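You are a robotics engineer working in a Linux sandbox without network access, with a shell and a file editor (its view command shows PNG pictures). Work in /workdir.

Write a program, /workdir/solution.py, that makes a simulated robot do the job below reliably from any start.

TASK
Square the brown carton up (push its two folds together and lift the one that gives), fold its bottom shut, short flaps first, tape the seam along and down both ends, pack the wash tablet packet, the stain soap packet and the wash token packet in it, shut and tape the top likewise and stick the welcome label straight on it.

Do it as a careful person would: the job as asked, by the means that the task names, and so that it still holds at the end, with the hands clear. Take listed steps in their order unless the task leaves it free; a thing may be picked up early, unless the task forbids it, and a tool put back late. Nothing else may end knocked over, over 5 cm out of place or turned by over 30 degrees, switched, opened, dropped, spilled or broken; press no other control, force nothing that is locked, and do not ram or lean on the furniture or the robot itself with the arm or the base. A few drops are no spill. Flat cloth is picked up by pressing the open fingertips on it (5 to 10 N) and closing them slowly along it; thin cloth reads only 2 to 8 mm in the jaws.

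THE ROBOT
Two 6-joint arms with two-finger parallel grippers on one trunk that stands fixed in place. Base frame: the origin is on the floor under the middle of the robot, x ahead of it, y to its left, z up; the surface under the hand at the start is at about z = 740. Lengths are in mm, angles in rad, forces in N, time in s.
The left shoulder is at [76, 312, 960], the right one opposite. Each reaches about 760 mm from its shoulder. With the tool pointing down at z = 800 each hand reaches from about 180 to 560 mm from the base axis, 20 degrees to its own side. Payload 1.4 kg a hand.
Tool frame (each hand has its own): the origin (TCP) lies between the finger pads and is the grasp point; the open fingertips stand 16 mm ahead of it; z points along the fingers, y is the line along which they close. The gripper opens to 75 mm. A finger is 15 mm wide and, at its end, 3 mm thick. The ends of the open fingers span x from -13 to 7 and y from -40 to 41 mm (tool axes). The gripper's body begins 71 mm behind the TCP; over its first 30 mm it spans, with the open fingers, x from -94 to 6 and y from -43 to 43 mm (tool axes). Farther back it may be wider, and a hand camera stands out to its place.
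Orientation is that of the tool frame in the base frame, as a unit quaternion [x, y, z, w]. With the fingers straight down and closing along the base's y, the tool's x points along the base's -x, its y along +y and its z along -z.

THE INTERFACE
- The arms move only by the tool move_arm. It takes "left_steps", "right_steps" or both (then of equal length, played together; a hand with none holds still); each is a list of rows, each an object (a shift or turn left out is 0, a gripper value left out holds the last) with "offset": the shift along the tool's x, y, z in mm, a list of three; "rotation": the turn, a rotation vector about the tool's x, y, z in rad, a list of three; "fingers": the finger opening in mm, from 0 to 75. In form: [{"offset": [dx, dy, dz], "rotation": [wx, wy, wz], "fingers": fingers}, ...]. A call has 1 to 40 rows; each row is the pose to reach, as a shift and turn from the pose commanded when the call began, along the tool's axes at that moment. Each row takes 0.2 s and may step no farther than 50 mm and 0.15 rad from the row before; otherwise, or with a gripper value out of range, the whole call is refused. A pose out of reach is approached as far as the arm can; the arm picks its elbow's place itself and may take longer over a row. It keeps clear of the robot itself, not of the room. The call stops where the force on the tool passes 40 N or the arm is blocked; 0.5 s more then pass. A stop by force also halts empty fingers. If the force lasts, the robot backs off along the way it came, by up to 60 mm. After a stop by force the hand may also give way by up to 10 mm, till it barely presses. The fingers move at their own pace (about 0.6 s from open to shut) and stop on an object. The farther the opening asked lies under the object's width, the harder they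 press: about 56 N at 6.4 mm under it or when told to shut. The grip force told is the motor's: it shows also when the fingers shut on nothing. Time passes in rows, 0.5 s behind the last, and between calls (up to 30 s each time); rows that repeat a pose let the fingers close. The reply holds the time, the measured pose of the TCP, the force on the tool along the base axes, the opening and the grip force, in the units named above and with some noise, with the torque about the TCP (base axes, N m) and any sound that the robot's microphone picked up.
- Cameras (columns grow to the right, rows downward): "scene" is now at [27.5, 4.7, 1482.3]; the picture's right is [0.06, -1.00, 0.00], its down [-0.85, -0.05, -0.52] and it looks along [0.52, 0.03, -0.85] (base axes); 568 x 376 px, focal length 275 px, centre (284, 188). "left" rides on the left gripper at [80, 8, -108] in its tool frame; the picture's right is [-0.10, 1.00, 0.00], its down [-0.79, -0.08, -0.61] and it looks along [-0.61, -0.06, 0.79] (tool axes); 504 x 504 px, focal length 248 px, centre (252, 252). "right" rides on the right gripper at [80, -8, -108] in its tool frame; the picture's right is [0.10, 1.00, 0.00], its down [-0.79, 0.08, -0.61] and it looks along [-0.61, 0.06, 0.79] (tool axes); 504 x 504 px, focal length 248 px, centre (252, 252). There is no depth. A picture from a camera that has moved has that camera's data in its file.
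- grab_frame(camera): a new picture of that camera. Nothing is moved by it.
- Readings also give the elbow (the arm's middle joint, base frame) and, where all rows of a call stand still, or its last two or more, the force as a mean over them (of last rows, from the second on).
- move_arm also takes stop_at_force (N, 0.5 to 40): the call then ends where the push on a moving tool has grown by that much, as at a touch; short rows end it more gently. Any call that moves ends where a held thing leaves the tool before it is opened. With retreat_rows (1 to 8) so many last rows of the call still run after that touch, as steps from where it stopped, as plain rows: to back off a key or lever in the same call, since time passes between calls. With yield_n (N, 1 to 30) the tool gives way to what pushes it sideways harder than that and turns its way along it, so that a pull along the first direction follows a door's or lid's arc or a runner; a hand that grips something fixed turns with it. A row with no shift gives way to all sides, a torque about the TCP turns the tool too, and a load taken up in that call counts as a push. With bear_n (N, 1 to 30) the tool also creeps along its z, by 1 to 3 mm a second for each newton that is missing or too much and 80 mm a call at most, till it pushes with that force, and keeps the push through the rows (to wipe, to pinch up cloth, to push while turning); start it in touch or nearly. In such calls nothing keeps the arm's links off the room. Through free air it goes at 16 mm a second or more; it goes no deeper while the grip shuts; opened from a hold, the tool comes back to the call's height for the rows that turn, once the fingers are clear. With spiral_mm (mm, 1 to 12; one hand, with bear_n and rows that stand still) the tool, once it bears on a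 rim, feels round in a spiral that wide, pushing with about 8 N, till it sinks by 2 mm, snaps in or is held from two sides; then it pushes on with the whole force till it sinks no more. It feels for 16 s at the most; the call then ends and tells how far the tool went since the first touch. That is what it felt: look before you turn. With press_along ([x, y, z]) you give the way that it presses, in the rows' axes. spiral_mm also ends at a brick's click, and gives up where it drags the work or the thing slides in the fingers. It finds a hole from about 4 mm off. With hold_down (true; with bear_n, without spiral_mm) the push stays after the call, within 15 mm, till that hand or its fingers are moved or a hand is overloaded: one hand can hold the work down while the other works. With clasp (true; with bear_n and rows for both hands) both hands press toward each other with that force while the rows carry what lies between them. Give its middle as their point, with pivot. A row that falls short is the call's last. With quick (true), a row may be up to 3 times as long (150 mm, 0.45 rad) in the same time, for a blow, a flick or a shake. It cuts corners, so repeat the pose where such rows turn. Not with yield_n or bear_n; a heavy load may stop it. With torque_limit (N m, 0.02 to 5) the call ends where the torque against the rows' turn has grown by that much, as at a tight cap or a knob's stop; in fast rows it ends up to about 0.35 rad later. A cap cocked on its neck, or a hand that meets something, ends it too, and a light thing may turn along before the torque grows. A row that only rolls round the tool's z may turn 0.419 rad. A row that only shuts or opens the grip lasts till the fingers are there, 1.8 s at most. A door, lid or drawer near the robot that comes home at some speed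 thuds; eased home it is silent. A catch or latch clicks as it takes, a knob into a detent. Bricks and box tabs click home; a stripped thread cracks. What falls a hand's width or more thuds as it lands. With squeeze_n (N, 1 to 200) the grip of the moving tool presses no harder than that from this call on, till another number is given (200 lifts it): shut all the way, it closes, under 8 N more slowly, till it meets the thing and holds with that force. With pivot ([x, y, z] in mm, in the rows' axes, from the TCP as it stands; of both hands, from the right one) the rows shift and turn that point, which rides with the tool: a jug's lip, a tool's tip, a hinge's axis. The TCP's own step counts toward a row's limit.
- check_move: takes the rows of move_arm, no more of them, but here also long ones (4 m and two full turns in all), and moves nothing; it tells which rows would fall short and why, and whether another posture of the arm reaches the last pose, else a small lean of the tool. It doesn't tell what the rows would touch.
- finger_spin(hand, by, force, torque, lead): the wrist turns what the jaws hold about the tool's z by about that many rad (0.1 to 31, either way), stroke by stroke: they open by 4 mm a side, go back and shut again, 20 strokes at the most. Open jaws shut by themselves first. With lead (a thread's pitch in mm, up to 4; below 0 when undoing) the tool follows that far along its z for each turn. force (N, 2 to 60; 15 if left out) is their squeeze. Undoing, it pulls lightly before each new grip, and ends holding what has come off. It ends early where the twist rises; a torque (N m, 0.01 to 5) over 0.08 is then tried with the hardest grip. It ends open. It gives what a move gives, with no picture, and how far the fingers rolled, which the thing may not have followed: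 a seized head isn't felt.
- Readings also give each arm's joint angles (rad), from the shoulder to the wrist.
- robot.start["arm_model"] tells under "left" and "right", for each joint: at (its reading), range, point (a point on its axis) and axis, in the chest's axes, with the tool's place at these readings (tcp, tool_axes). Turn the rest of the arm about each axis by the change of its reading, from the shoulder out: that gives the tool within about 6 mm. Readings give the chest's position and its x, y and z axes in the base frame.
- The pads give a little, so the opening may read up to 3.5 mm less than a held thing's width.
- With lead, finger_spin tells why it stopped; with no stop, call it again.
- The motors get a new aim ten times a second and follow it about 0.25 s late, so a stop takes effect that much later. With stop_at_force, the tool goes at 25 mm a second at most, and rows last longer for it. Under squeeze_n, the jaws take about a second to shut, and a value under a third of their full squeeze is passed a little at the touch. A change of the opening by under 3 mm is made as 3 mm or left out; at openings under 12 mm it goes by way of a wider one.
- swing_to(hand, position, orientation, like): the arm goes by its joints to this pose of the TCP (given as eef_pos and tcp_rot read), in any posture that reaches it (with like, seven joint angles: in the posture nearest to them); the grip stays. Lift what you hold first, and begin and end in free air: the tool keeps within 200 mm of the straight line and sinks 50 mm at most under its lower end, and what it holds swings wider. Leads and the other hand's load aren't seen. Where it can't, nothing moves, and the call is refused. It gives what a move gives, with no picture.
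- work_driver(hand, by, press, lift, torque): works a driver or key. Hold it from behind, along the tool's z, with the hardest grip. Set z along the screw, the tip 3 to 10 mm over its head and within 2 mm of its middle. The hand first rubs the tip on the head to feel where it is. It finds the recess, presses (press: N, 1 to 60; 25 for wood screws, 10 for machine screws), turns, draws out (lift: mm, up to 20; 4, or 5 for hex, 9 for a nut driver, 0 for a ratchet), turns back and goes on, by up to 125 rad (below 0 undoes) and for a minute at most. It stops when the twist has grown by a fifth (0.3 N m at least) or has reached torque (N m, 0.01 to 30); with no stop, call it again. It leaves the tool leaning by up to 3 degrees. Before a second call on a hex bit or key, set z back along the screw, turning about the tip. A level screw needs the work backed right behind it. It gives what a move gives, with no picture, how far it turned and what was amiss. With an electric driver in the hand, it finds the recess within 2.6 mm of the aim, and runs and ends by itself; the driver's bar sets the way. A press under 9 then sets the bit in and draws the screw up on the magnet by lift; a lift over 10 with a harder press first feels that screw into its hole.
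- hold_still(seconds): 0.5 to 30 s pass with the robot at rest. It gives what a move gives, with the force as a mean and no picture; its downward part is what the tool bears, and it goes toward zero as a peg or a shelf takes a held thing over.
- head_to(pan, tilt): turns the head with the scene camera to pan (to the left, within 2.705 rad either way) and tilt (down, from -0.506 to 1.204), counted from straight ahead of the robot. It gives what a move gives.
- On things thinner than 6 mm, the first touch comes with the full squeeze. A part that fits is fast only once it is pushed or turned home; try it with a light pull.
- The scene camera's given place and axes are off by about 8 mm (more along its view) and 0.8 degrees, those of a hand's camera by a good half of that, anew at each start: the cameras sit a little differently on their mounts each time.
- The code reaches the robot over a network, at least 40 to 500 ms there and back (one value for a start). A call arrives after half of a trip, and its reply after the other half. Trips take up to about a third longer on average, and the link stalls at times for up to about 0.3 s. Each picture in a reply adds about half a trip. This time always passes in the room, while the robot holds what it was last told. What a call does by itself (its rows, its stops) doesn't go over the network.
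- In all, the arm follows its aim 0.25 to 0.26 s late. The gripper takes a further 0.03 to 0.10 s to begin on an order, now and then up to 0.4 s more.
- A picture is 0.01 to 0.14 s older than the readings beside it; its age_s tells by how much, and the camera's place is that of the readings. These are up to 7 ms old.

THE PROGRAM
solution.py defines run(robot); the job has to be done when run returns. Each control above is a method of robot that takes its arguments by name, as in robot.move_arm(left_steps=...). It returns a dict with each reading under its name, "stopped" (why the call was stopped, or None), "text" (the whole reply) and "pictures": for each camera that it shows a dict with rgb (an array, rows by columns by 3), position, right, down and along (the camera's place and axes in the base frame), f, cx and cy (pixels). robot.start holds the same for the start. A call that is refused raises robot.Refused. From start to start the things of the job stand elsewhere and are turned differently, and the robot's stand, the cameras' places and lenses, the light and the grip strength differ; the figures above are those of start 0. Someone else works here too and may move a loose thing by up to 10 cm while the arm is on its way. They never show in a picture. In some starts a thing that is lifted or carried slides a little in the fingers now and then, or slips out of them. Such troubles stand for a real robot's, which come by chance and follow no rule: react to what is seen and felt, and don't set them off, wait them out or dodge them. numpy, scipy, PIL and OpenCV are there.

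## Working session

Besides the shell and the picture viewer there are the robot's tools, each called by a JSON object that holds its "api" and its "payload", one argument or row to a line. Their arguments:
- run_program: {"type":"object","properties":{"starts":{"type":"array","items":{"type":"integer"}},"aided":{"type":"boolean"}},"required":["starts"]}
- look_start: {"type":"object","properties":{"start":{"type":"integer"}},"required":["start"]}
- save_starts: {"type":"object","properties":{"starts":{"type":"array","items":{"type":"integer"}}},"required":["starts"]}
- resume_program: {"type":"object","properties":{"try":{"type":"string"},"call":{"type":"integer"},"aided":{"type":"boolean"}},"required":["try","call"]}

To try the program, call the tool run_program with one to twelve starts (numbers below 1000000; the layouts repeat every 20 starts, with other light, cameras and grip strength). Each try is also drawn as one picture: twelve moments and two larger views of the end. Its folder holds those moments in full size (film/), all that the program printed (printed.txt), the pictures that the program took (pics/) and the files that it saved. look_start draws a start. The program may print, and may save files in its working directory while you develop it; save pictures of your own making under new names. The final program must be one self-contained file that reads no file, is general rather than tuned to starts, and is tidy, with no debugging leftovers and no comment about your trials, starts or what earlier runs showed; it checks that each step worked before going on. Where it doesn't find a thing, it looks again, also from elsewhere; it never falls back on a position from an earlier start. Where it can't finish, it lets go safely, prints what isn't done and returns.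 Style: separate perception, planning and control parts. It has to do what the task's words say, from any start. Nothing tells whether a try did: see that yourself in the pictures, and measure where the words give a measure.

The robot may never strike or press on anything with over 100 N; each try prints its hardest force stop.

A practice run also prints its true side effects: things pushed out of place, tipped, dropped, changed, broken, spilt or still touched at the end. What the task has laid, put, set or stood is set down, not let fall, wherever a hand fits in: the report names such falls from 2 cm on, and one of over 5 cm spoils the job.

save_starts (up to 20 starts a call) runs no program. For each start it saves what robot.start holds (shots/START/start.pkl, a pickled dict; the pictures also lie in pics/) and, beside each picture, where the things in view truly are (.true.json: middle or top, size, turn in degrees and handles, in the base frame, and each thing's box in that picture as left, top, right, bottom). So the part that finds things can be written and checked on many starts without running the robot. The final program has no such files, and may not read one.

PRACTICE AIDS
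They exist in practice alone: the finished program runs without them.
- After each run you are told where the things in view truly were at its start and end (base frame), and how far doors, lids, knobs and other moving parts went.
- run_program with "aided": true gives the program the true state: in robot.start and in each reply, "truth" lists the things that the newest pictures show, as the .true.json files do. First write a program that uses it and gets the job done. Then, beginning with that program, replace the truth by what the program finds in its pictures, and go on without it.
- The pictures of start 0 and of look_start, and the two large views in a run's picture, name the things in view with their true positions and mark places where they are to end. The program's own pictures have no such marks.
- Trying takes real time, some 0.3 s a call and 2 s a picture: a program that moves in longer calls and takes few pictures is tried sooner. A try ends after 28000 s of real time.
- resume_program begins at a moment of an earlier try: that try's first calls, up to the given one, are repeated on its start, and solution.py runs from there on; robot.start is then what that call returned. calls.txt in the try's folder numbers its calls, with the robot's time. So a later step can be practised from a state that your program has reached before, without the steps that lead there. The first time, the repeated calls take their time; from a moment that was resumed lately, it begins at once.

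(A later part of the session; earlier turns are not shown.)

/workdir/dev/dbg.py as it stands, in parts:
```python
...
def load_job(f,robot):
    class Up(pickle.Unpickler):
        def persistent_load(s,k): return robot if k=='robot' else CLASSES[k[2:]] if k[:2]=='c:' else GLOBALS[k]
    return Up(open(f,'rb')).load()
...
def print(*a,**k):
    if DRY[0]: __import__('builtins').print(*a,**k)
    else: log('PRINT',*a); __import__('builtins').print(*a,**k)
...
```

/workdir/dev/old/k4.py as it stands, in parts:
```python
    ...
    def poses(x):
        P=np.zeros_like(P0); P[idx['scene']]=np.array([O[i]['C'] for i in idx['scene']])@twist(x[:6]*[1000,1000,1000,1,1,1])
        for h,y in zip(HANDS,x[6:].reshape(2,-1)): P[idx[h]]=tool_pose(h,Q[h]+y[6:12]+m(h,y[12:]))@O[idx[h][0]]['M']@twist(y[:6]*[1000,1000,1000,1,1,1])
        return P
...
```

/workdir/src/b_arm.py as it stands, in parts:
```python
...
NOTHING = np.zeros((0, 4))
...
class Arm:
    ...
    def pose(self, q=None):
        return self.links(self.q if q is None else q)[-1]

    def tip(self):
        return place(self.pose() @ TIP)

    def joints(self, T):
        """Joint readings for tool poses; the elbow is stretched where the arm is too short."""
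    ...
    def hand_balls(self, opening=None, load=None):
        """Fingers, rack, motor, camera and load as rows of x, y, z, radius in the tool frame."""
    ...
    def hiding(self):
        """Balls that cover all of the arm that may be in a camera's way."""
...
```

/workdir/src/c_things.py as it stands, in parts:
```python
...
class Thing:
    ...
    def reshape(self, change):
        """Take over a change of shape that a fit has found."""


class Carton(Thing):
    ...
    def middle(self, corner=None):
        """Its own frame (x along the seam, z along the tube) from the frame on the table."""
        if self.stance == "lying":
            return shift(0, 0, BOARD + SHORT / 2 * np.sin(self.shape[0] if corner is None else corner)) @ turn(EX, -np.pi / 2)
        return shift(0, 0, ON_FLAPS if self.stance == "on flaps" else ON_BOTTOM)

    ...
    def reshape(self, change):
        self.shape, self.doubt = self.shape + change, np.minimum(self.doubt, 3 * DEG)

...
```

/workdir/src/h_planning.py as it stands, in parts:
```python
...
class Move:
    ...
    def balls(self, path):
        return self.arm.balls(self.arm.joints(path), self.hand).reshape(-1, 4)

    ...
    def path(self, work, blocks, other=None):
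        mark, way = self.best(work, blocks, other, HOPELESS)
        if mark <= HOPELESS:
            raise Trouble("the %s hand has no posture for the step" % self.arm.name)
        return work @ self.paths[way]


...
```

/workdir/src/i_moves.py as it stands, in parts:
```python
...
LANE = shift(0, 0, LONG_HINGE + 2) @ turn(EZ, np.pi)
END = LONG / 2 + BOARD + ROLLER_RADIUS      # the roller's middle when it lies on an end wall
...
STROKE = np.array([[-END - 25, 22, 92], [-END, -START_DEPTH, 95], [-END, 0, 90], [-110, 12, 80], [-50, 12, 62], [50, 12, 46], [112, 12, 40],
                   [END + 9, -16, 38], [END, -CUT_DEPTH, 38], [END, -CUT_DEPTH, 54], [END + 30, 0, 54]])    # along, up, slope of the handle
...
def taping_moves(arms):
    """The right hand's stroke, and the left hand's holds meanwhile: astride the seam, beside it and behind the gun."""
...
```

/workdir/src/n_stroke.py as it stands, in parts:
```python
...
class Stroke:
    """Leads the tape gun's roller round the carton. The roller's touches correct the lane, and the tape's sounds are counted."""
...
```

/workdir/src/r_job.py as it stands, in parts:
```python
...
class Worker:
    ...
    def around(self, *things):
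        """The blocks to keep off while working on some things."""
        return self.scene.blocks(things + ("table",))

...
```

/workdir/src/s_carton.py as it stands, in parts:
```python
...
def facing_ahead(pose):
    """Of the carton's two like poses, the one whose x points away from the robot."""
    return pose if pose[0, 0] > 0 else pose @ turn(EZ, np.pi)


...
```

```bash
cd /workdir/runs; for s in 10 13 14; do echo == $s; grep -c rip 090_start$s/log.txt; awk '/STEP lay_strip/,/STEP recover/' 090_start$s/log.txt | grep -E "roll|HALT|held err" | awk '/held/{h=$0;next}{print $0, substr(h,15,40)}' | cut -c1-150 | sed -n '4,13p;25,45p' ; done | head -90
```

```text
== 10
46
  roll [-145.9    0.3  -33.7] [-145.  -33.   95.] (0, 0) []  [ 7.5  6.2 -3. ] yaw 144.0 tilt 91
  roll [-131.4    2.1  -39.9] [-125.  -33.   95.] (2.5, 0) []  [10.5  2.2 -3.2] yaw 146.0 tilt 91
  roll [-130.6    0.4  -32.2] [-125.  -33.   95.] (4, 0) ['rip']  [10.5  2.4 -1.5] yaw 145.0 tilt 91
  roll [-121.6    1.9  -31.3] [-125.  -22.   94.] (6.0, 0) []  [11.6  0.9 -3.2] yaw 150.0 tilt 91
  roll [-121.     2.3  -16.6] [-125.  -13.   92.] (6.0, 0) ['rip']  [12.1  1.6 -3.1] yaw 135.0 tilt 91
  roll [-120.8    0.7   -7.3] [-125.   -5.   91.] (6.0, 0) ['rip']  [11.9  1.6 -3. ] yaw 90.0 tilt 91
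  roll [-127.4    0.4    2. ] [-125.   -2.   90.] (0, 0) []  [ 8.9  3.9 -3.8] yaw 45.0 tilt 92
  roll [-124.2   -3.1   17.3] [-123.   17.   90.] (0, 0) []  [ 8.5  3.4 -3.1] yaw 44.0 tilt 92
  roll [-114.1   -1.4   18.4] [-106   14   82] (0, -2) []  [10.2  3.1 -2.5] yaw -12.0 tilt 92
  roll [-119.9   12.6    0.7] [-104   12   80] (0, -6.0) ['rip']  [11.2  2.  -1.3] yaw -30.0 tilt 89
  roll [-126.7   -1.5    2.8] [-125.   -2.   90.] (0, 0) []  [9.5 4.9 0.2] yaw 45.0 tilt 93
  roll [-123.2   -1.3   19.4] [-123.   17.   90.] (0, 0) []  [10.   5.1 -0.2] yaw 49.0 tilt 93
  roll [-105.7   -2.4   18.4] [-106   14   82] (0, -2) []  [10.3  4.4  0.1] yaw -6.0 tilt 93
  roll [-101.2    0.9   16.6] [-104   12   80] (0, -6.0) ['rip']  [10.2  5.4  2.4] yaw -11.0 tilt 92
  roll [-96.7   2.4  15.5] [-101.   12.   77.] (0, -9) []  [11.2  4.2  3.3] yaw -16.0 tilt 92
  roll [-93.4  -0.2  17.1] [-90.  12.  74.] (0, -6.0) []  [10.6  5.   1.7] yaw -16.0 tilt 93
  roll [-73.    1.2  16.2] [-72.  12.  69.] (0, -6.0) ['rip']  [11.9  4.   2.5] yaw -20.0 tilt 92
  roll [-54.2   0.2  15.9] [-54.  12.  63.] (0, -6.0) ['rip']  [11.6  3.9  2.8] yaw -20.0 tilt 92
  roll [-37.3   0.9  15.6] [-37.  12.  60.] (0, -6.0) ['rip']  [11.3  4.8  2.5] yaw -21.0 tilt 92
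  roll [-19.4   0.6  15.5] [-19.  12.  57.] (0, -6.0) ['rip']  [11.7  4.8  2.2] yaw -21.0 tilt 92
  roll [ 0.2  0.8 14.9] [-1. 12. 54.] (0, -6.0) ['rip']  [12.4  4.7  3.2] yaw -22.0 tilt 92
  roll [15.8 -0.2 14.7] [17. 12. 51.] (0, -6.0) ['rip']  [11.7  5.6  2.9] yaw -22.0 tilt 92
  roll [36.1  0.7 14.6] [35. 12. 48.] (0, -6.0) ['rip']  [12.9  5.2  3.1] yaw -22.0 tilt 92
  roll [53.4  2.5 14.4] [53. 12. 46.] (0, -6.0) ['rip']  [12.9  5.4  3. ] yaw -23.0 tilt 92
  roll [70.5  2.7 13.6] [70. 12. 44.] (0, -6.0) ['rip']  [13.1  5.2  2.8] yaw -23.0 tilt 91
  roll [87.8  0.5 13.8] [88. 12. 42.] (0, -6.0) ['rip']  [13.2  5.7  2.9] yaw -22.0 tilt 92
  roll [106.1   1.2  13.4] [106.  12.  41.] (0, -6.0) ['rip']  [13.7  5.4  3.1] yaw -23.0 tilt 92
  roll [115.3  -5.5  18.2] [113.  13.  40.] (0, 0) []  [11.   7.   0.9] yaw -21.0 tilt 92
  roll [132.5  -7.2  11.2] [129.   6.  39.] (0, 0) []  [11.7  6.3  1.2] yaw -21.0 tilt 92
  roll [134.7  -3.8 -10.1] [132. -14.  38.] (0, 0) []  [12.   6.4  1.3] yaw -22.0 tilt 92
  roll [129.5  -3.2 -12.1] [125. -13.  38.] (-2.5, 0) []  [8.7 9.2 0.7] yaw -21.0 tilt 92
== 13
2
  roll [-144.4   -1.1  -32.6] [-145.  -33.   95.] (0, 0) []  [-1.8  9.3  1.2] yaw 162.0 tilt 89
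  roll [-128.5    3.6  -37.9] [-125.  -33.   95.] (2.5, 0) []  [1.1 5.5 1.5] yaw 166.0 tilt 88
  roll [-127.6    2.5  -36. ] [-125.  -33.   95.] (4, 0) []  [1.3 4.8 2.5] yaw 165.0 tilt 89
  roll [-127.1    2.5  -36. ] [-125.  -33.   95.] (5, 0) []  [1.8 4.6 2.5] yaw 165.0 tilt 89
  roll [-125.9    1.1  -35.8] [-125.  -33.   95.] (6, 0) []  [3.1 4.  2. ] yaw 163.0 tilt 89
  roll [-124.3    0.8  -35.5] [-125.  -33.   95.] (7, 0) []  [3.7 4.2 2.4] yaw 167.0 tilt 89
  roll [-121.8    1.3  -26.7] [-125.  -22.   94.] (7.5, 0) []  [3.6 3.8 1.7] yaw 173.0 tilt 89
  roll [-121.8   -0.8  -14.6] [-125.  -13.   92.] (7.5, 0) []  [4.3 4.  1.7] yaw -131.0 tilt 89
  roll [-121.1    0.1   -7.3] [-125.   -5.   91.] (7.5, 0) []  [4.  4.  2.2] yaw -112.0 tilt 89
  roll [-126.6   -2.4    8.1] [-125.   -2.   90.] (0, 0) []  [-0.6  7.3  0.6] yaw -30.0 tilt 90
  roll [36.6  2.4 15.5] [35. 12. 48.] (0, -6.0) []  [2.3 6.3 2. ] yaw -29.0 tilt 89
  roll [50.3  1.3 15.4] [53. 12. 46.] (0, -6.0) []  [2.7 6.3 1.7] yaw -29.0 tilt 89
  roll [68.9  0.6 15.1] [70. 12. 44.] (0, -6.0) []  [2.2 5.6 1.7] yaw -29.0 tilt 89
  roll [87.2  0.2 14.9] [88. 12. 42.] (0, -6.0) []  [2.4 6.1 1.8] yaw -29.0 tilt 89
  roll [107.1  -0.3  14.8] [106.  12.  41.] (0, -6.0) []  [3.6 6.4 1.5] yaw -29.0 tilt 89
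  roll [119.4  -4.9  14.7] [113.  13.  40.] (0, 0) []  [0.9 7.4 1. ] yaw -27.0 tilt 90
  roll [133.6  -1.6   5.1] [129.   6.  39.] (0, 0) []  [1.3 7.3 1. ] yaw -27.0 tilt 89
  roll [135.8  -4.4 -10.1] [132. -14.  38.] (0, 0) []  [2.  7.5 1.9] yaw -27.0 tilt 90
  roll [126.8  -0.8 -12.1] [125. -13.  38.] (-2.5, 0) []  [-1.5  8.7  1.2] yaw -28.0 tilt 89
  roll [126.3  -0.1 -12.2] [125. -13.  38.] (-4, 0) []  [-1.4  9.3  0.5] yaw -27.0 tilt 89
  roll [125.3   1.6 -13.2] [125. -13.  38.] (-5, 0) []  [-2.6  9.5  1.1] yaw -28.0 tilt 89
  roll [124.4  -0.6 -13.3] [125. -13.  38.] (-6, 0) []  [-3.   8.8  0.2] yaw -27.0 tilt 89
  roll [123.2   0.3 -12.9] [125. -13.  38.] (-7, 0) []  [-2.8  9.4  1.1] yaw -28.0 tilt 89
  roll [122.3  -1.1 -16.8] [125. -23.  38.] (-7.5, 0) []  [-3.   8.6  0.6] yaw -27.0 tilt 90
  roll [122.6  -1.1 -32.2] [125. -33.  38.] (-7.5, 0) []  [-2.7  8.9  1.6] yaw -27.0 tilt 90
  roll [122.4  -1.3 -41.6] [125. -42.  38.] (-7.5, 0) []  [-3.4  8.8  0.3] yaw -27.0 tilt 90
  roll [122.8  -1.2 -42.3] [125. -42.  38.] (-7.5, 0) []  [-3.   8.7  1. ] yaw -27.0 tilt 90
  roll [122.4   1.4 -45.5] [125. -42.  44.] (-6.0, 0) []  [-3.   9.3 -0.1] yaw -28.0 tilt 89
  roll [122.5   1.3 -44.4] [125. -42.  50.] (-6.0, 0) []  [-3.5  8.6  0. ] yaw -28.0 tilt 89
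  roll [123.6  -0.  -42. ] [125. -42.  56.] (-6.0, 0) []  [-4.4  8.9 -0.3] yaw -29.0 tilt 89
  roll [124.5  -1.3 -40.7] [125. -42.  62.] (-6.0, 0) []  [-4.4  8.1  0.2] yaw -29.0 tilt 89
== 14
2
  roll [-143.2   -0.4  -30.2] [-145.  -33.   95.] (0, 0) []  [3.6 4.1 1.4] yaw 159.0 tilt 90
  roll [-131.9    2.   -37.7] [-125.  -33.   95.] (2.5, 0) []  [6.9 0.  0.6] yaw 158.0 tilt 89
  roll [-131.3    1.8  -33.9] [-125.  -33.   95.] (4, 0) []  [ 6.8 -0.5  1.3] yaw 161.0 tilt 89
  roll [-130.1    1.4  -33.8] [-125.  -33.   95.] (5, 0) []  [ 7.4 -0.5  1.2] yaw 161.0 tilt 89
  roll [-128.9    1.1  -33.7] [-125.  -33.   95.] (6, 0) []  [ 8.2 -1.3  1.2] yaw 162.0 tilt 89
  roll [-126.     1.7  -33.8] [-125.  -33.   95.] (7, 0) []  [ 8.7 -1.7  1.2] yaw 161.0 tilt 89
  roll [-121.1    2.5  -30. ] [-125.  -22.   94.] (7.5, 0) []  [ 9.4 -2.   1. ] yaw 173.0 tilt 89
  roll [-120.1    0.8  -16.1] [-125.  -13.   92.] (7.5, 0) []  [ 9.3 -2.4  1.3] yaw -158.0 tilt 89
  roll [-118.4    3.2  -11. ] [-125.   -5.   91.] (7.5, 0) []  [10.  -1.8  0.3] yaw -140.0 tilt 88
  roll [-128.9   -6.     7.1] [-125.   -2.   90.] (0, 0) []  [4.8 1.  0.2] yaw 2.0 tilt 91
  roll [36.4  0.5 13.3] [35. 12. 48.] (0, -6.0) []  [7.4 1.5 4.4] yaw -27.0 tilt 90
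  roll [51.8  0.6 13.3] [53. 12. 46.] (0, -6.0) []  [7.3 1.6 4.4] yaw -28.0 tilt 89
  roll [68.9  0.5 12.9] [70. 12. 44.] (0, -6.0) []  [7.6 1.4 3.9] yaw -27.0 tilt 89
  roll [87.8 -0.3 12.7] [88. 12. 42.] (0, -6.0) []  [7.8 1.1 4.9] yaw -27.0 tilt 90
  roll [106.7  -0.2  12.4] [106.  12.  41.] (0, -6.0) []  [8.2 1.5 4.9] yaw -27.0 tilt 89
  roll [117.   -4.7  16.2] [113.  13.  40.] (0, 0) []  [6.2 3.2 3.3] yaw -25.0 tilt 90
  roll [133.1  -4.2   7.7] [129.   6.  39.] (0, 0) []  [6.5 3.5 3.3] yaw -26.0 tilt 90
  roll [135.   -4.4  -8.6] [132. -14.  38.] (0, 0) []  [6.6 2.6 3.3] yaw -26.0 tilt 90
  roll [134.2  -2.6 -12. ] [132. -14.  38.] (0, 0) []  [6.7 3.4 3.9] yaw -26.0 tilt 90
  roll [130.2  -2.1 -12.4] [125. -13.  38.] (-2.5, 0) []  [3.7 4.4 3.9] yaw -26.0 tilt 90
  roll [129.8  -0.5 -13.3] [125. -13.  38.] (-4, 0) []  [3.7 4.2 3.8] yaw -26.0 tilt 89
  roll [128.9  -0.4 -13.3] [125. -13.  38.] (-5, 0) []  [2.8 4.5 3.8] yaw -26.0 tilt 90
```

View /workdir/runs/090_start13/film.png

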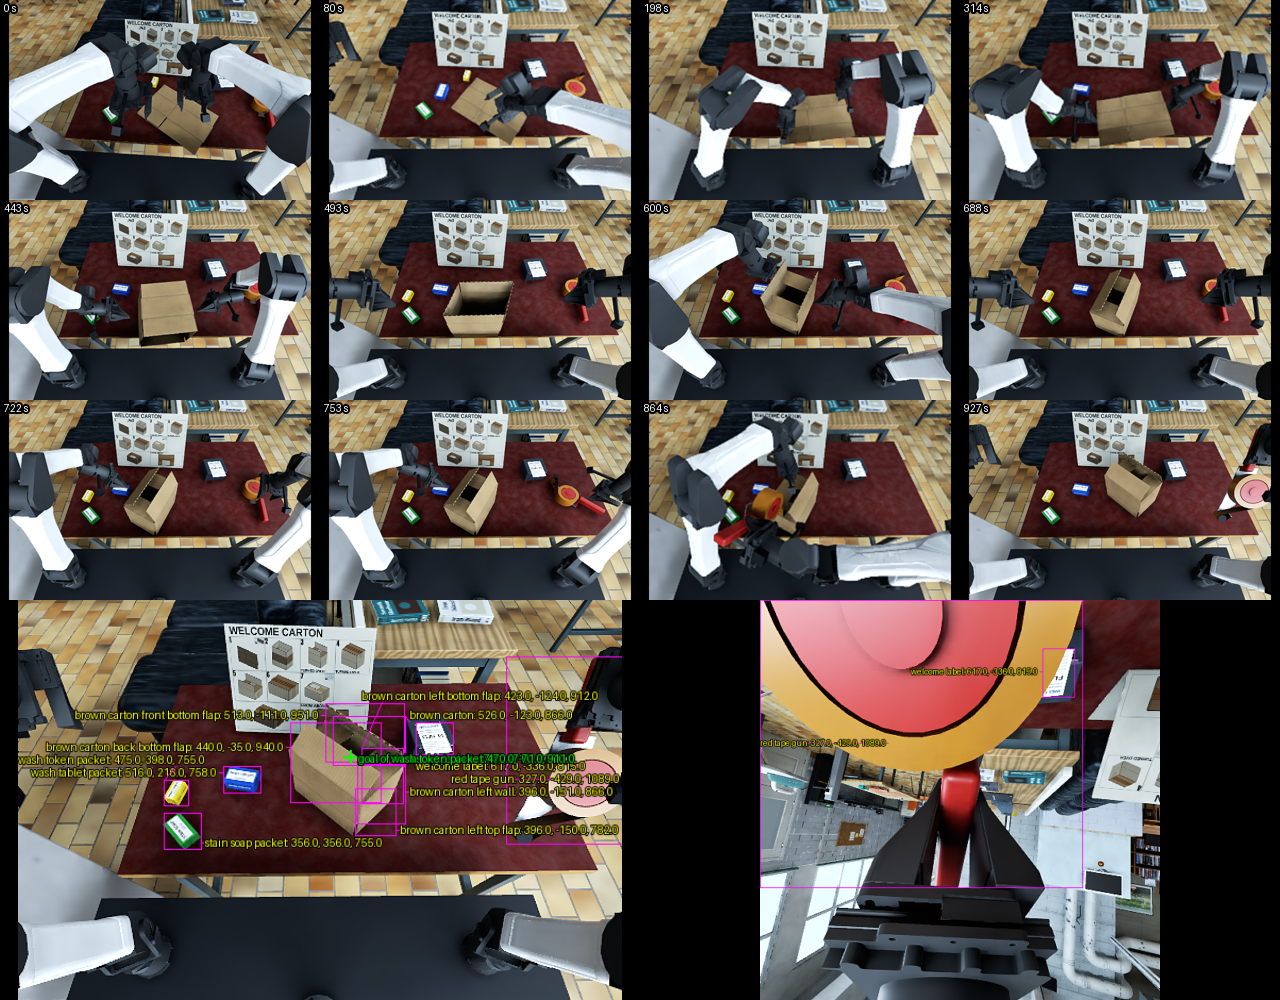

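```bash
cd /workdir/runs; for s in 10 13 14; do echo == $s; grep -B7 -A1 -m1 "HALT right hand out" 090_start$s/log.txt | grep -v "held err" | cut -c1-260; done; grep -n "STEP\|RAISE" 090_start10/log.txt | tail -12 | cut -c1-150
```

```text
== 10
   #970 t1420 r [ 222  162 1026] lag [-31  22  15] F [-6  5 -4] w 21.9 m0.64 ('heard', 'snap, rip')
  roll [126.    1.2 -46.9] [125. -42.  44.] (-6.0, 0) ['snap, rip']
   #971 t1422 r [ 222  162 1048] lag [2 0 2] F [-1  1 -6] w 21.9 m0.74
  roll [156.8   4.2 -43. ] [158. -35.  55.] (0, 0) []
   #972 t1424 r [ 219  157 1069] lag [  4  -7 -38] F [-1 -4 -8] w 21.9 m0.80
   HALT right hand out of reach, approached as far as the arm can: row 7 (row 7: the arm would meet the other arm; short by 4.0 mm and 0.0 rad)
== 13
  roll [126.2  -3.9 -38.4] [125. -42.  74.] (-6.0, 0) []
   #530 t900 r [ 183  150 1052] lag [ 2 -2  3] F [ 1 -1 -4] w 21.9 m0.68
      box [380  23 -27] z866 tilt0 up180 W88 BB=90 FB=28 LB=92 RB=94
  roll [156.1   6.8 -40.8] [158. -35.  55.] (0, 0) []
   #531 t903 r [ 181  154 1082] lag [  4  -3 -26] F [ 1  0 -5] w 21.9 m0.78
   HALT right hand out of reach, approached as far as the arm can: row 8 (row 8: the arm would meet the other arm; short by 8.0 mm and 0.0 rad)
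== 14
      box [389   8 -27] z866 tilt0 up180 W89 BB=91 FB=32 LB=94 RB=96
  roll [118.8  -3.  -37.5] [125. -42.  74.] (-6.0, 0) []
   #541 t842 r [ 180  139 1050] lag [ 2 -2  6] F [ 0 -1 -5] w 21.8 m0.65
  roll [153.4   7.3 -40.5] [158. -35.  55.] (0, 0) []
   #542 t844 r [ 174  145 1088] lag [  2  -1 -15] F [ 1  0 -5] w 21.8 m0.77
   HALT right hand out of reach, approached as far as the arm can: row 9 (row 9: the arm would meet the other arm; short by 7.0 mm and 0.0 rad)
1594:STEP clasp  
1622:STEP fetch_gun
1633:STEP hold_flaps_down
1643:STEP lay_strip
1778:RAISE a move ended early: right hand out of reach, approached as far as the arm can: row 7 (row 7: the arm would meet the other arm; short by 4.0
1781:STEP recover
1782:RAISE a move was refused: row 1 steps farther than a row can; nothing moved play:1608 < let_go:2593 < recover:2604 < attempt:2576 < run:2808 < <m
1784:STEP recover
1785:RAISE a move was refused: row 1 steps farther than a row can; nothing moved play:1608 < let_go:2593 < recover:2604 < attempt:2576 < run:2808 < <m
1787:RAISE a move was refused: row 1 steps farther than a row can; nothing moved play:1608 < let_go:2593 < withdraw:2617 < run:2814 < <module>:74 < _r
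1792:RAISE a move ended early: right hand out of reach, approached as far as the arm can: row 1 (row 1: the arm would meet the other arm; short by 19.
1796:RAISE a move ended early: right hand out of reach, approached as far as the arm can: row 1 (row 1: the arm would meet the other arm; short by 19.
```

```bash
cd /workdir/dev; cat base.py | cut -c1-200; cat > t_gap.py <<'E'
from base import *
import glob
for run,tipl,tipr in (('090_start13',(411,22,915),(181,154,1082)),('090_start14',(412,13,915),(174,145,1088))):
    job=load_job(glob.glob('/workdir/runs/%s/ck_fetch_gun*'%run)[0],None)[0]
    l,r=job.arms; c=job.carton; W=facing_ahead(job.scene.poses[c])@c.middle()
    st=Stroke(job.control,W@LANE)
    gun=r.balls(r.joints(st.pose(*np.transpose(STROKE[-5:])))).reshape(-1,4)
    p=taping_moves(job.arms)[3].path(W,job.around(c),gun)
    l.q=l.joints(p[1]); l.width=0
    print(run,l.tip(),l.q.round(2).tolist())
    for s in list(STROKE[-5:])+[(END+33,-35,55),(END+36,-5,55),(END+38,20,55)]:
        r.q=r.joints(st.pose(*s)); h=r.hand_balls(22,NOTHING); B=r.balls(hand=h)
        for nm,L in (('balls',l.balls()),('hiding',l.hiding())):
            D=np.linalg.norm(B[:,None,:3]-L[:,:3],axis=-1)-B[:,None,3]-L[:,3]; i,j=np.unravel_index(D.argmin(),D.shape)
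            print('  ',s,r.tip().round(),nm,D.min().round(),'r ball',h[i] if i<len(h) else i-len(B),'l ball',j-len(L),end=' | ')
        print()
E
python3 t_gap.py | cut -c1-250
```

```text
import glob,sys,pickle
exec(''.join(open(f).read() for f in sorted(glob.glob('/workdir/src/[a-y]_*.py')))+open('/workdir/dev/dbg.py').read()); DRY[0]=True
def draw(view,blocks,behind=(),k=1,col=(0,255,0),im=None):
    if im is None: im=cv2.resize(view.raw[...,::-1],None,fx=k,fy=k,interpolation=cv2.INTER_CUBIC)
    o=Outline(view,view.pose,blocks,behind,2,spacing=4)
    for p,f in zip(o.pixels,o.free): cv2.circle(im,tuple(((p+.5)*k-.5).round().astype(int).tolist()),1 if k>1.5 else 0,col if f else (255,0,255),-1)
    return im
def mont(I,cols,f='/tmp/a.png'):
    h=max(i.shape[0] for i in I); w=max(i.shape[1] for i in I); I=[np.pad(i,((0,h-i.shape[0]),(0,w-i.shape[1]),(0,0))) for i in I]; I+=[I[0]*0]*(-len(I)%cols)
    cv2.imwrite(f,np.vstack([np.hstack(I[i:i+cols]) for i in range(0,len(I),cols)]))
def survey_data(st):
    d=pickle.load(open(sorted(glob.glob(f'/workdir/runs/*_start{st}/data.pkl'))[-1],'rb')); arms=[Arm('left'),Arm('right')]
    for a in arms: a.camera=d['mount'][a.name]
    d['truth']={**tdict(__import__('lay').truth(st).values()),**d['truth']}
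    return d,arms
def views_of(d,arms,cam=np.eye(4)):
    V={'scene':[],'left':[],'right':[]}
    for s in d['shots']:
        for a in arms: a.q=s['q'][a.name]
        a=[a for a in arms if a.name==s['cam']]
        V[s['cam']].append(View(s['pic'],a[0].pose()@a[0].camera if a else told_pose(s['pic'])@cam,np.concatenate([a.hiding() for a in arms])))
    return V
def true_blocks(t):
    T,W,_=carton_from_truth(t)
    return carton_blocks(T,W*DEG)+[Block(true_pose(v),v['size'],n) for n,v in t.items() if 'packet' in n]
import json
def pic(f):
    d=json.load(open(f.replace('.png','.json'))); d=d.get('camera',d) if isinstance(d.get('camera'),dict) else d
    return dict(d,rgb=cv2.imread(f)[...,::-1])
def view_of(job,f):
    c=job.control; p=pic(f); n=f.split('_')[-1][:-4]
    if n=='scene': return View(p,c.scene_camera,np.concatenate([a.hiding() for a in c.arms]))
    a=getattr(c,n); a.q=c.nominal[a].joints(told_pose(p)@inv(c.nominal[a].camera))
    return View(p,a.pose()@a.camera,np.concatenate([a.hiding() for a in c.arms]))
def ck_views(f):
    """job and the last views (scene, hands) taken with the arms as they stand at a checkpoint"""
    job=load_job(f,None)[0]; d=os.path.dirname(f); n=int(f.rsplit('_',1)[1][:-4]); c=job.control
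    F=sorted(glob.glob(d+'/pics/*.png'),key=lambda s:int(os.path.basename(s).split('_')[0]))
    calls=[int(l.split()[0]) for l in open(d+'/calls.txt') if 'grab_frame' in l]; calls=calls[-len(F):]
    F=[p for p,k in zip(F[-len(calls):],calls) if k<=n]; i=max(k for k,p in enumerate(F) if 'scene' in p)
    V=[view_of(job,p) for p in F[i:][::-1]][::-1]
    return job,V
090_start13 [419.8  22.6 919.1] [0.56, 0.46, 1.46, 0.99, 1.58, 1.6]
   [112.  12.  40.] [ 193.  157. 1074.] balls 72.0 r ball [-98. -45. -42.   0.] l ball -5 |    [112.  12.  40.] [ 193.  157. 1074.] hiding 58.0 r ball [-31.4  23.   -8.    0. ] l ball -7 | 
   [134. -16.  38.] [ 169.  169. 1042.] balls 86.0 r ball [-98. -45. -42.   0.] l ball -5 |    [134. -16.  38.] [ 169.  169. 1042.] hiding 53.0 r ball [-23.  11.   0.   0.] l ball -8 | 
   [125. -42.  38.] [ 177.  165. 1016.] balls 99.0 r ball [-98. -45. -42.   0.] l ball -5 |    [125. -42.  38.] [ 177.  165. 1016.] hiding 65.0 r ball [-56.1  35.3 -26.    0. ] l ball -9 | 
   [125. -42.  54.] [ 216.  145. 1045.] balls 88.0 r ball [-98. -45. -42.   0.] l ball -4 |    [125. -42.  54.] [ 216.  145. 1045.] hiding 70.0 r ball [-98.  45. -42.   0.] l ball -7 | 
   [155.   0.  54.] [ 189.  159. 1087.] balls 70.0 r ball [-74. -11. -34.   0.] l ball -5 |    [155.   0.  54.] [ 189.  159. 1087.] hiding 48.0 r ball [-23.   19.3   0.    0. ] l ball -7 | 
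   (158.0, -35, 55) [ 189.  159. 1054.] balls 78.0 r ball [-98. -45. -42.   0.] l ball -5 |    (158.0, -35, 55) [ 189.  159. 1054.] hiding 59.0 r ball [-41.6  29.  -17.    0. ] l ball -8 | 
   (161.0, -5, 55) [ 186.  160. 1084.] balls 71.0 r ball [-74.  -40.2 -34.    0. ] l ball -5 |    (161.0, -5, 55) [ 186.  160. 1084.] hiding 47.0 r ball [-23.   19.3   0.    0. ] l ball -7 | 
   (163.0, 20, 55) [ 184.  161. 1109.] balls 60.0 r ball [-31.4 -11.   -8.    0. ] l ball -5 |    (163.0, 20, 55) [ 184.  161. 1109.] hiding 39.0 r ball [-15.   16.7   8.    0. ] l ball -7 | 
090_start14 [419.   19.2 919.1] [0.6, 0.57, 1.26, 1.02, 1.59, 0.89]
   [112.  12.  40.] [ 192.  155. 1075.] balls 61.0 r ball [-41.6 -29.  -17.    0. ] l ball -5 |    [112.  12.  40.] [ 192.  155. 1075.] hiding 40.0 r ball [-15.   16.7   8.    0. ] l ball -7 | 
   [134. -16.  38.] [ 168.  168. 1043.] balls 82.0 r ball [-56.1 -35.3 -26.    0. ] l ball -5 |    [134. -16.  38.] [ 168.  168. 1043.] hiding 38.0 r ball [-7. 11. 16.  0.] l ball -8 | 
   [125. -42.  38.] [ 176.  164. 1017.] balls 96.0 r ball [-98. -45. -42.   0.] l ball -5 |    [125. -42.  38.] [ 176.  164. 1017.] hiding 55.0 r ball [-23. -11.   0.   0.] l ball -8 | 
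   [125. -42.  54.] [ 215.  144. 1046.] balls 75.0 r ball [  84.   -8. -120.   22.] l ball -13 |    [125. -42.  54.] [ 215.  144. 1046.] hiding 62.0 r ball [-56.1  35.3 -26.    0. ] l ball -7 | 
   [155.   0.  54.] [ 188.  158. 1088.] balls 53.0 r ball [-31.4 -23.   -8.    0. ] l ball -5 |    [155.   0.  54.] [ 188.  158. 1088.] hiding 30.0 r ball [-7. 14. 16.  0.] l ball -7 | 
   (158.0, -35, 55) [ 188.  158. 1055.] balls 69.0 r ball [-74.  -40.2 -34.    0. ] l ball -5 |    (158.0, -35, 55) [ 188.  158. 1055.] hiding 45.0 r ball [-15.   16.7   8.    0. ] l ball -7 | 
   (161.0, -5, 55) [ 186.  159. 1085.] balls 55.0 r ball [-31.4 -23.   -8.    0. ] l ball -5 |    (161.0, -5, 55) [ 186.  159. 1085.] hiding 29.0 r ball [-7. 14. 16.  0.] l ball -7 | 
   (163.0, 20, 55) [ 184.  160. 1110.] balls 38.0 r ball [-15.  -16.7   8.    0. ] l ball -5 |    (163.0, 20, 55) [ 184.  160. 1110.] hiding 21.0 r ball [-7. 11. 16.  0.] l ball -6 | 
```

```bash
cd /workdir/dev; cat ../src/j_stations.py | sed -n 1,114p; cat d.sh; ls /workdir/runs/*/ck_2-make* | awk -F/ '{print $4}' | tr '\n' ' '
```

```text
class Stations:
    """The places on the table where the steps are best done, chosen by reach and by the room between the other things."""

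    def __init__(self, scene, arms, carton):
        self.table, self.arms = scene.table, arms
        self.fixed = scene.blocks(PACKETS + [carton, "table"])
        self.taken = []                 # balls of the carton and the hands in the planned steps
        self.lengthwise, self.crosswise = {}, {}
        for stance in ("on flaps", "on bottom"):
            box = Carton(stance, 90)
            moves = closing_moves(arms)
            self.lengthwise[stance] = self.choose(box, np.arange(-52, 1, 7.5), [m.within(box.middle()) for m in moves], flat_pose(380, 30, 0, -0.4))
            moves = crosswise_moves(arms, stance)
            self.crosswise[stance] = self.choose(box, [-90, -80, -100], [m.within(box.middle()) for m in moves],
                                                 moved_to(inv(ACROSS), place(self.lengthwise[stance])))
        beside = moved_to(inv(ACROSS), place(self.crosswise["on flaps"]) - (SHORT / 2) * EY)
        self.flat = self.choose(carton, [-90, -80, -100, -70, -110], squaring_moves(arms), beside, overhang=35)
        tube, shut = Carton("lying", 85), Carton("on flaps", 90, 90)
        moves, swept = clasp_moves(arms, tube, inv(ACROSS), inv(ACROSS), np.pi / 2)
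        self.tipping = self.choose(tube, [-90, -80, -100], [m.within(ACROSS) for m in moves], self.flat @ shift(-SHORT / 2, 0, 0), 25)
        self.taken.append(carry_balls(self.tipping @ ACROSS, swept))
        moves, swept = clasp_moves(arms, shut, HERE, HERE, np.pi)
        self.flipping = self.choose(shut, [0, -10, 10], moves, moved_to(HERE, place(self.lengthwise["on flaps"])))
        self.taken.append(carry_balls(self.flipping, swept))
        route = slide_route(carton, scene.poses[carton], self.flat, self.fixed, self.table)
        taken = np.concatenate(self.taken + [carry_balls(route, carton.balls()).reshape(-1, 4)])
        taken = taken[taken[:, 2] - taken[:, 3] < TABLE + 90]
        self.taken = taken[np.unique(taken // 8, axis=0, return_index=True)[1]]

    def choose(self, thing, yaws, moves, near, overhang=8):
        mark, spot = carton_spot(thing, yaws, moves, near, self.table, self.fixed, overhang=overhang)
        if mark <= HOPELESS:
            raise Trouble("there is no place on the table for one of the steps")
        self.taken += [carry_balls(spot, bounds(thing).balls(40))] + [move.balls(move.path(spot, self.fixed)) for move in moves]
        return spot


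def bounds(thing):
    centres = thing.balls()[:, :3]
    return Block(shift((centres.min(0) + centres.max(0)) / 2), np.ptp(centres, axis=0))


def carton_spot(carton, yaws, moves, near, table, blocks, taken=None, overhang=8):
    """Mark and pose of the best place for doing some moves on the carton, not far from another place."""
    x, y, yaw = (column[:, 0] for column in grid(np.arange(290, 500, 12), np.arange(-120, 200, 15), yaws))
    spots, hull = flat_pose(x, y, carton.level, yaw * DEG), bounds(carton)
    spots = spots[inside(table, carry(spots, hull.corners())).min(1) > -overhang]
    cost = (-crowding(clearance(carry_balls(spots, hull.balls(40)), blocks, taken), 30) + np.abs(wrap(yaw_of(spots) - yaw_of(near), np.pi)) / 3
            + np.linalg.norm((place(spots) - place(near))[:, :2], axis=1) / 800)
    mark, best = best_station(spots, cost, moves, blocks)
    return mark, spots[best]


def labelling_spot(arm, carton, scene):
    """Where the shut carton is to stand for its label, clear of the hand at the feeder, and the roll of that hand."""
    label, plans = scene.poses[LABEL], [(HOPELESS, 0, None)]
    for roll in ROLLS:
        peeling, laying = peeling_move(arm, roll), laying_move(arm, roll)
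        mark, way = peeling.best(label, scene.blocks([LABEL, carton, "table"]), None, HOPELESS)
        anywhere = Move(arm, carton.middle() @ LABEL_SPOTS[:, None, None] @ laying.paths, laying.cost, 12, room=laying.room)
        ease, spot = carton_spot(carton, np.arange(-105, 61, 15), [anywhere], scene.poses[carton], scene.table,
                                 scene.blocks([carton, "table"]), peeling.balls(label @ peeling.paths[way]))
        plans.append((min(mark, ease), roll, spot))
    _, roll, spot = max(plans, key=lambda plan: plan[0])
    if spot is None:
        raise Trouble("there is no place for labelling the carton")
    return spot, roll


def regrip_spot(arm, scene, taken):
    """Where to lay the gun, turned round, so that the hand can take it in the grip for taping."""
    now = scene.poses[GUN]
    x, y, yaw = (column[:, 0] for column in grid(np.arange(220, 520, 25), np.arange(-600, -200, 25), np.arange(-165, 166, 15)))
    spots = flat_pose(x, y, GUN.level, yaw_of(now) + yaw * DEG)
    spots = spots[(inside(scene.table, carry(spots, GUN.hull()[:, :3])).min(1) > 15) & (wielding_move(arm).ease(spots)[1][:, 0] > 0)]
    others = scene.blocks([GUN, "table"] + [thing for thing in scene.poses if isinstance(thing, Carton)])
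    midway = blend(now, spots[:, None], [0.25, 0.5, 0.75])
    gaps = np.minimum(clearance(carry_balls(spots, GUN.hull()), others, taken), 10 + clearance(carry_balls(midway, GUN.hull()), others).min(1))
    distance, angle = gap_between(now, spots)
    mark, best = best_station(spots, -crowding(gaps, 35) + distance / 700 + angle / 8, [wielding_move(arm), carrying_move(arm, GUN, HERE[None])], others)
    if mark <= HOPELESS:
        raise Trouble("there is no place to turn the tape gun round")
    return spots[best]


def parking_spot(arm, packet, scene, stations):
    """The nearest place where a packet is out of the way and easy to take from above; None if it cannot be carried to any."""
    now = scene.poses[packet]
    x, y, yaw = (column[:, 0] for column in grid(np.arange(200, 560, 20), np.arange(140, 600, 20), np.arange(-75, 91, 15)))
    spots = flat_pose(x, y, packet.level, yaw_of(now) + yaw * DEG)
    spots = np.r_[now[None], spots[inside(scene.table, place(spots)) > 65]]
    hull, others = Block(np.eye(4), packet.size).balls(50), scene.blocks([packet, "table"])
    gaps = clearance(carry_balls(spots, hull), others, stations.taken)
    distance, angle = gap_between(now, spots)
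    cost = -crowding(gaps, 35) + 0.45 * (distance > 0) + distance / 700 + angle / 5
    moves = [picking_move(arm, packet), carrying_move(arm, packet, HERE[None]).also_at(now, others)]
    mark, best = best_station(spots, cost, moves, others + [bounds(Carton("on bottom", 90)).grown(15).carried(stations.crosswise["on bottom"])])
    return spots[best] if mark > HOPELESS else None


def dragging_route(arm, packet, scene):
    """The straight way along which a packet that cannot be gripped is best drawn to where it can."""
    now, others = scene.poses[packet], scene.blocks([packet, "table"])
    dx, dy = (column[:, 0] for column in grid(np.arange(-150, 61, 15), np.arange(-150, 151, 15)))
    spots = (shift(dx, dy, 0) @ now)[np.hypot(dx, dy) > 30]
    spots = spots[inside(scene.table, place(spots)) > 50]
    routes = np.array([blend(now, spot, np.linspace(0, 1, 7)) for spot in spots])
    gaps = clearance(carry_balls(routes[:, 2:], Block(np.eye(4), packet.size).balls(30)), others).min(1)
    mark, best = best_station(spots, gap_between(now, spots)[0] / 300 - crowding(gaps, 12), [carrying_move(arm, packet, HERE[None])], others)
    if mark <= HOPELESS:
        raise Trouble("the %s cannot be got at" % packet.name)
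    return routes[best]


#!/bin/bash
# d.sh "steps" starts...: dry runs on two cores
S="$1"; shift; printf '%s\n' "$@" | OMP_NUM_THREADS=1 OPENBLAS_NUM_THREADS=1 xargs -P2 -I{} sh -c "python3 /workdir/dev/p4.py '$S' {} 2>&1 | tail -${N:-8} | paste -s | tr -s ' \t' ' ' | cut -c1-${W:-330}" | sort -k2 -n
090_start10 090_start13 090_start14 
```

```bash
cd /workdir/dev; cat p4.py | cut -c1-240; ls /workdir/runs/*/ck_1-find* | awk -F/ '{print $4}' | tr '\n' ' '
```

```text
exec(open('/workdir/dev/base.py').read())
import lay
_take=Worker.take
def _t(s,arm,thing,pose):
    w=thing.width; thing.width=0
    try: _take(s,arm,thing,pose)
    finally: thing.width=w; s.control.robot._r.w[arm.name]=w; arm.width=w
Worker.take=_t; Arm.sag=lambda s,q:0; Contact.command=lambda s,g,f=None:g; Contact.learn=lambda s,g=0:0; Control.trace=lambda s,p,h=None:s.follow(p)
Arm.pressing=lambda s,T,f,at=None:T
Stroke.heard=lambda s,k:0 if k=='snap' else CALLS[0]
short_flaps_in=shows_inside=lambda *a:True; long_flap_fold=lambda *a:46*DEG; sighted=lambda *a:None; colour_share=lambda *a:0; gone=lambda *a:False
likeliest=lambda v,c,*a:c[0]; seam_taped=lambda *a:sys._getframe(1).f_code.co_name!='turn_over'; find=lambda v,t,tb,b,last:(last,0,2)
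_lf=Job.lift_fold
def lf(s,h):
    sp=np.linalg.norm; _lf(s,h)
    if s.carton.flat(): s.carton.expect(corner=(20,10))
Job.lift_fold=lf
def job_of(st):
    J=Job(Spy(Fake(shot(st)))); S=J.scene; t=tdict(lay.truth(st).values())
    for f in glob.glob('/workdir/dev/k/known%d.pkl'%st): t={**pickle.load(open(f,'rb')),**t}
    f=sorted(glob.glob(f'/workdir/runs/*_start{st}/ck_survey*.pkl')+glob.glob(f'/workdir/runs/*_start{st}/ck_1-find*.pkl'))
    if f:
        O=load_job(f[-1],None)[0]; S.table=O.scene.table; S.poses={(J.carton if isinstance(k,Carton) else k):v for k,v in O.scene.poses.items()}
    else:
        V,t=pickle.load(open(f'/workdir/dev/k/v{st}.pkl','rb')); S.table=find_table(V['scene'][0])
        S.poses=true_things(t); S.poses[J.carton]=moved_to(true_pose(t['carton']),carry(true_pose(t['carton']),[75,0,-2]))
    S.unseen=S.sides(S.table[:,1].min(),S.table[:,1].max())
    if S.poses[LABEL][0,1]<0: S.poses[LABEL]=S.poses[LABEL]@turn(EZ,np.pi)
    J.eyes.update=lambda *a:True; J.control.view=lambda a=None:None
    return J
if __name__=='__main__':
  for st in map(int,sys.argv[2:]):
    J=job_of(st); print('\n==',st,end=' '); J.eyes.stand_back(rest_pose,OPEN)
    for name,step in J.steps()[1:int(sys.argv[1])]:
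        t0=time.time()
        try: step()
        except Trouble as e:
            import traceback; print('  FAIL',name,e,'<'.join(f.name for f in traceback.extract_tb(e.__traceback__)[::-1] if f.name!='g')); break
        if time.time()-t0>15: print('  ',name,'%.0fs'%(time.time()-t0))
        if name=='tape the bottom': print('   gun',*[xyy(T) for T in J.taken_from[GUN]])
        if name=='make room': print('  ',*[xyy(J.scene.poses[p]) for p in PACKETS])
    print('   calls',CALLS[0]); CALLS[0]=0
090_start10 090_start11 090_start13 090_start14 
```

```bash
cd /workdir/runs/090_start14; awk '/CK 3-square/,/STEP recover/' log.txt | cut -c1-130 | head -50; cat /workdir/src/p_eyes.py
```

```text
CK 3-square 138
   cpu 5
==== STEP stand the carton up #138
STEP clasp  
   #140 t236 l [300 124 862] lag [4 2 0] F [ 2  2 -1] w 0.0 m0.26
   #141 t238 r [ 274 -180  859] lag [ 0 -5 -3] F [-1  2  1] w 0.0 m0.30
      box [315 -27 -95] z817 tilt0 up90 W79 
SEE #144 carton 1.59 [311 -28 -97] [79  0  0  0  0] err [-4.6 -1.1 -2.2] z817 W79 
   #145 t242 l [301 113 818] lag [0 0 1] F [-1  0  1] w 0.0 m0.26
   #145 t242 r [ 270 -164  816] lag [ 1 -2 -1] F [ 1 -2 -2] w 0.0 m0.28
   #146 t243 l [299  91 815] lag [ 1  3 -2] F [-2  0  1] w 0.0 m0.26
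   #146 t243 r [ 272 -140  816] lag [ 0 -3 -1] F [ 0 -2  0] w 0.0 m0.29
      box [316 -26 -95] z817 tilt0 up90 W79 
   #147 t245 l [300  90 816] lag [ 5  7 -8] F [1 9 0] w 0.0 m0.26
   #147 t245 r [ 272 -139  817] lag [ 2 -9 -9] F [-2 -6 -1] w 0.0 m0.30
      box [317 -26 -95] z818 tilt0 up90 W81 
   #148 t249 l [318 108 936] lag [ 1  0 -1] F [1 0 1] w 0.0 m0.24
   #148 t249 r [ 307 -110  937] lag [ 0 -3 -2] F [-1 -1  1] w 0.0 m0.27
      box [325   6 -85] z894 tilt41 up130 W65 
   #149 t252 l [317 108 896] lag [ 0 -1  0] F [1 1 0] w 0.0 m0.24
   #149 t252 r [ 309 -109  899] lag [ 2 -2  0] F [ 1 -2  1] w 0.0 m0.27
      box [342  10 -86] z860 tilt17 up104 W64 FT=2
   #150 t254 l [320 138 893] lag [ 0 -1  1] F [-1 -1  0] w 0.0 m0.27
   #150 t254 r [ 308 -137  891] lag [-1  1 -1] F [ 2 -2  0] w 0.0 m0.28
      box [340  19 -88] z816 tilt0 up90 W73 
   #151 t256 l [321 149 936] lag [-1  0 -1] F [ 0 -1  0] w 0.0 m0.29
   #151 t256 r [ 305 -147  935] lag [-3  1 -3] F [ 0  1 -1] w 0.0 m0.28
   #152 t260 l [ 305  299 1009] lag [ 0 -1 -1] F [ 1 -1  0] w 0.0 m0.26
   #153 t262 r [ 294 -302 1010] lag [-2  0 -2] F [ 0  1 -1] w 0.0 m0.20
SEE #157 carton 1.87 [335  21 -88] [72  0 -3 -2 -1] err [-4.9  1.7  0. ] z816 W73 
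RAISE the carton did not stand up stand_up:2152 < attempt:2579 < run:2808 < <module>:74 < _run_code:88 < _run_module_as_main:203
PRINT Trouble (stand the carton up): the carton did not stand up.
STEP recover
class Eyes:
    """Takes the pictures that perception needs and keeps the scene up to date."""

    def __init__(self, control, carton):
        self.control, self.scene, self.carton = control, control.scene, carton
        self.views = []         # those of the latest glance

    def survey(self):
        """Look at the table from many postures, calibrate the arms and cameras by that, and find all things."""
        control, scene = self.control, self.scene
        self.stand_back(rest_pose, OPEN)
        control.note(control.robot.head_to(pan=0, tilt=1.05))
        overview = control.view()
        hand_views, postures = {arm: [] for arm in control.arms}, {arm: [] for arm in control.arms}
        for arm in control.arms:
            for q in survey_postures(arm, scene):
                control.travel(arm, arm.pose(q))
                hand_views[arm].append(control.view(arm))
                postures[arm].append(arm.q)
            control.travel(arm, rest_pose(arm))
        camera, errors, agreement = calibrate([overview], hand_views, postures)
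        if agreement < 0.25:
            raise Trouble("the cameras' pictures do not agree with each other")
        overview.put(overview.pose @ camera)
        for arm in control.arms:
            vars(arm).update(vars(adjusted(arm, errors[arm])))
            for view, q in zip(hand_views[arm], postures[arm]):
                view.put(arm.pose(q) @ arm.camera)
        views = hand_views[control.left] + hand_views[control.right]
        scene.table = find_table(overview)
        marks = {thing: find([overview], thing, scene.table) for thing in [self.carton] + PACKETS}
        common, camera, _ = level_frame(overview, views, {thing: found[0] for thing, found in marks.items() if found})
        for arm in control.arms:
            arm.base = common @ arm.base
        for view in views:
            view.put(common @ view.pose)
        overview.put(common @ overview.pose @ camera)
        control.scene_camera, scene.table = overview.pose, find_table(overview)
        scene.unseen = scene.sides(scene.table[:, 1].min(), scene.table[:, 1].max())
        for thing in [LEAFLET, LABEL, GUN, self.carton] + PACKETS:
            if not any(self.update(thing, [first] + [v for v in [overview] + views if v is not first]) for first in [overview] + views):
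                raise Trouble("the %s is not to be found" % thing.name)

    def stand_back(self, where, opening=None):
        """Take both hands to their places; the higher one goes first, unless the other is in its way."""
        first, second = sorted(self.control.arms, key=lambda arm: -arm.tip()[2])
        for arm, excuses in ((first, [Trouble]), (second, []), (first, [])):
            if np.linalg.norm(place(where(arm)) - place(arm.pose())) > 40:
                with contextlib.suppress(*excuses):
                    self.control.travel(arm, where(arm), None if arm.holding else opening)

    def update(self, thing, views):
        """Fit one thing to the views. False if they do not show it."""
        scene = self.scene
        found = find(views, thing, scene.table, scene.outlines([thing]), scene.poses.get(thing))
        if found:
            scene.poses[thing] = found[0]
            thing.reshape(found[1])
        return bool(found)

    def glance(self, thing, arms):
        """Look for a thing with the scene camera and with some hands, as they stand."""
        self.views = [self.control.view()] + [self.control.view(arm) for arm in arms]
        return self.update(thing, self.views)

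    def review(self):
        """Find anew the small things that are no longer where they were seen last. Returns them."""
        scene, view = self.scene, self.control.view()
        moved = [thing for thing in PACKETS + [GUN] if thing in scene.poses and gone(view, thing, scene.poses[thing], scene.outlines([thing]))]
        for thing in moved:
            self.locate(thing)
        return moved

    def confirm(self, thing, arms):
        """Look again at a thing that has just been handled."""
        if not self.glance(thing, arms):
            self.locate(thing)

    def locate(self, thing):
        """Get the arms out of the way and find a thing; look from other places if that fails."""
        arms = [arm for arm in self.control.arms if not arm.holding]
        for where in (watch_pose, rest_pose) if thing is self.carton else (rest_pose, watch_pose):
            self.stand_back(where)
            if self.glance(thing, arms if where is watch_pose else []):
                return self.scene.poses[thing]
        for arm in arms:
            for q in survey_postures(arm, self.scene, 3):
                self.control.travel(arm, arm.pose(q))
                if self.glance(thing, [arm]):
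                    return self.scene.poses[thing]
            self.control.travel(arm, rest_pose(arm))
        raise Trouble("the %s is not to be found" % thing.name)
```

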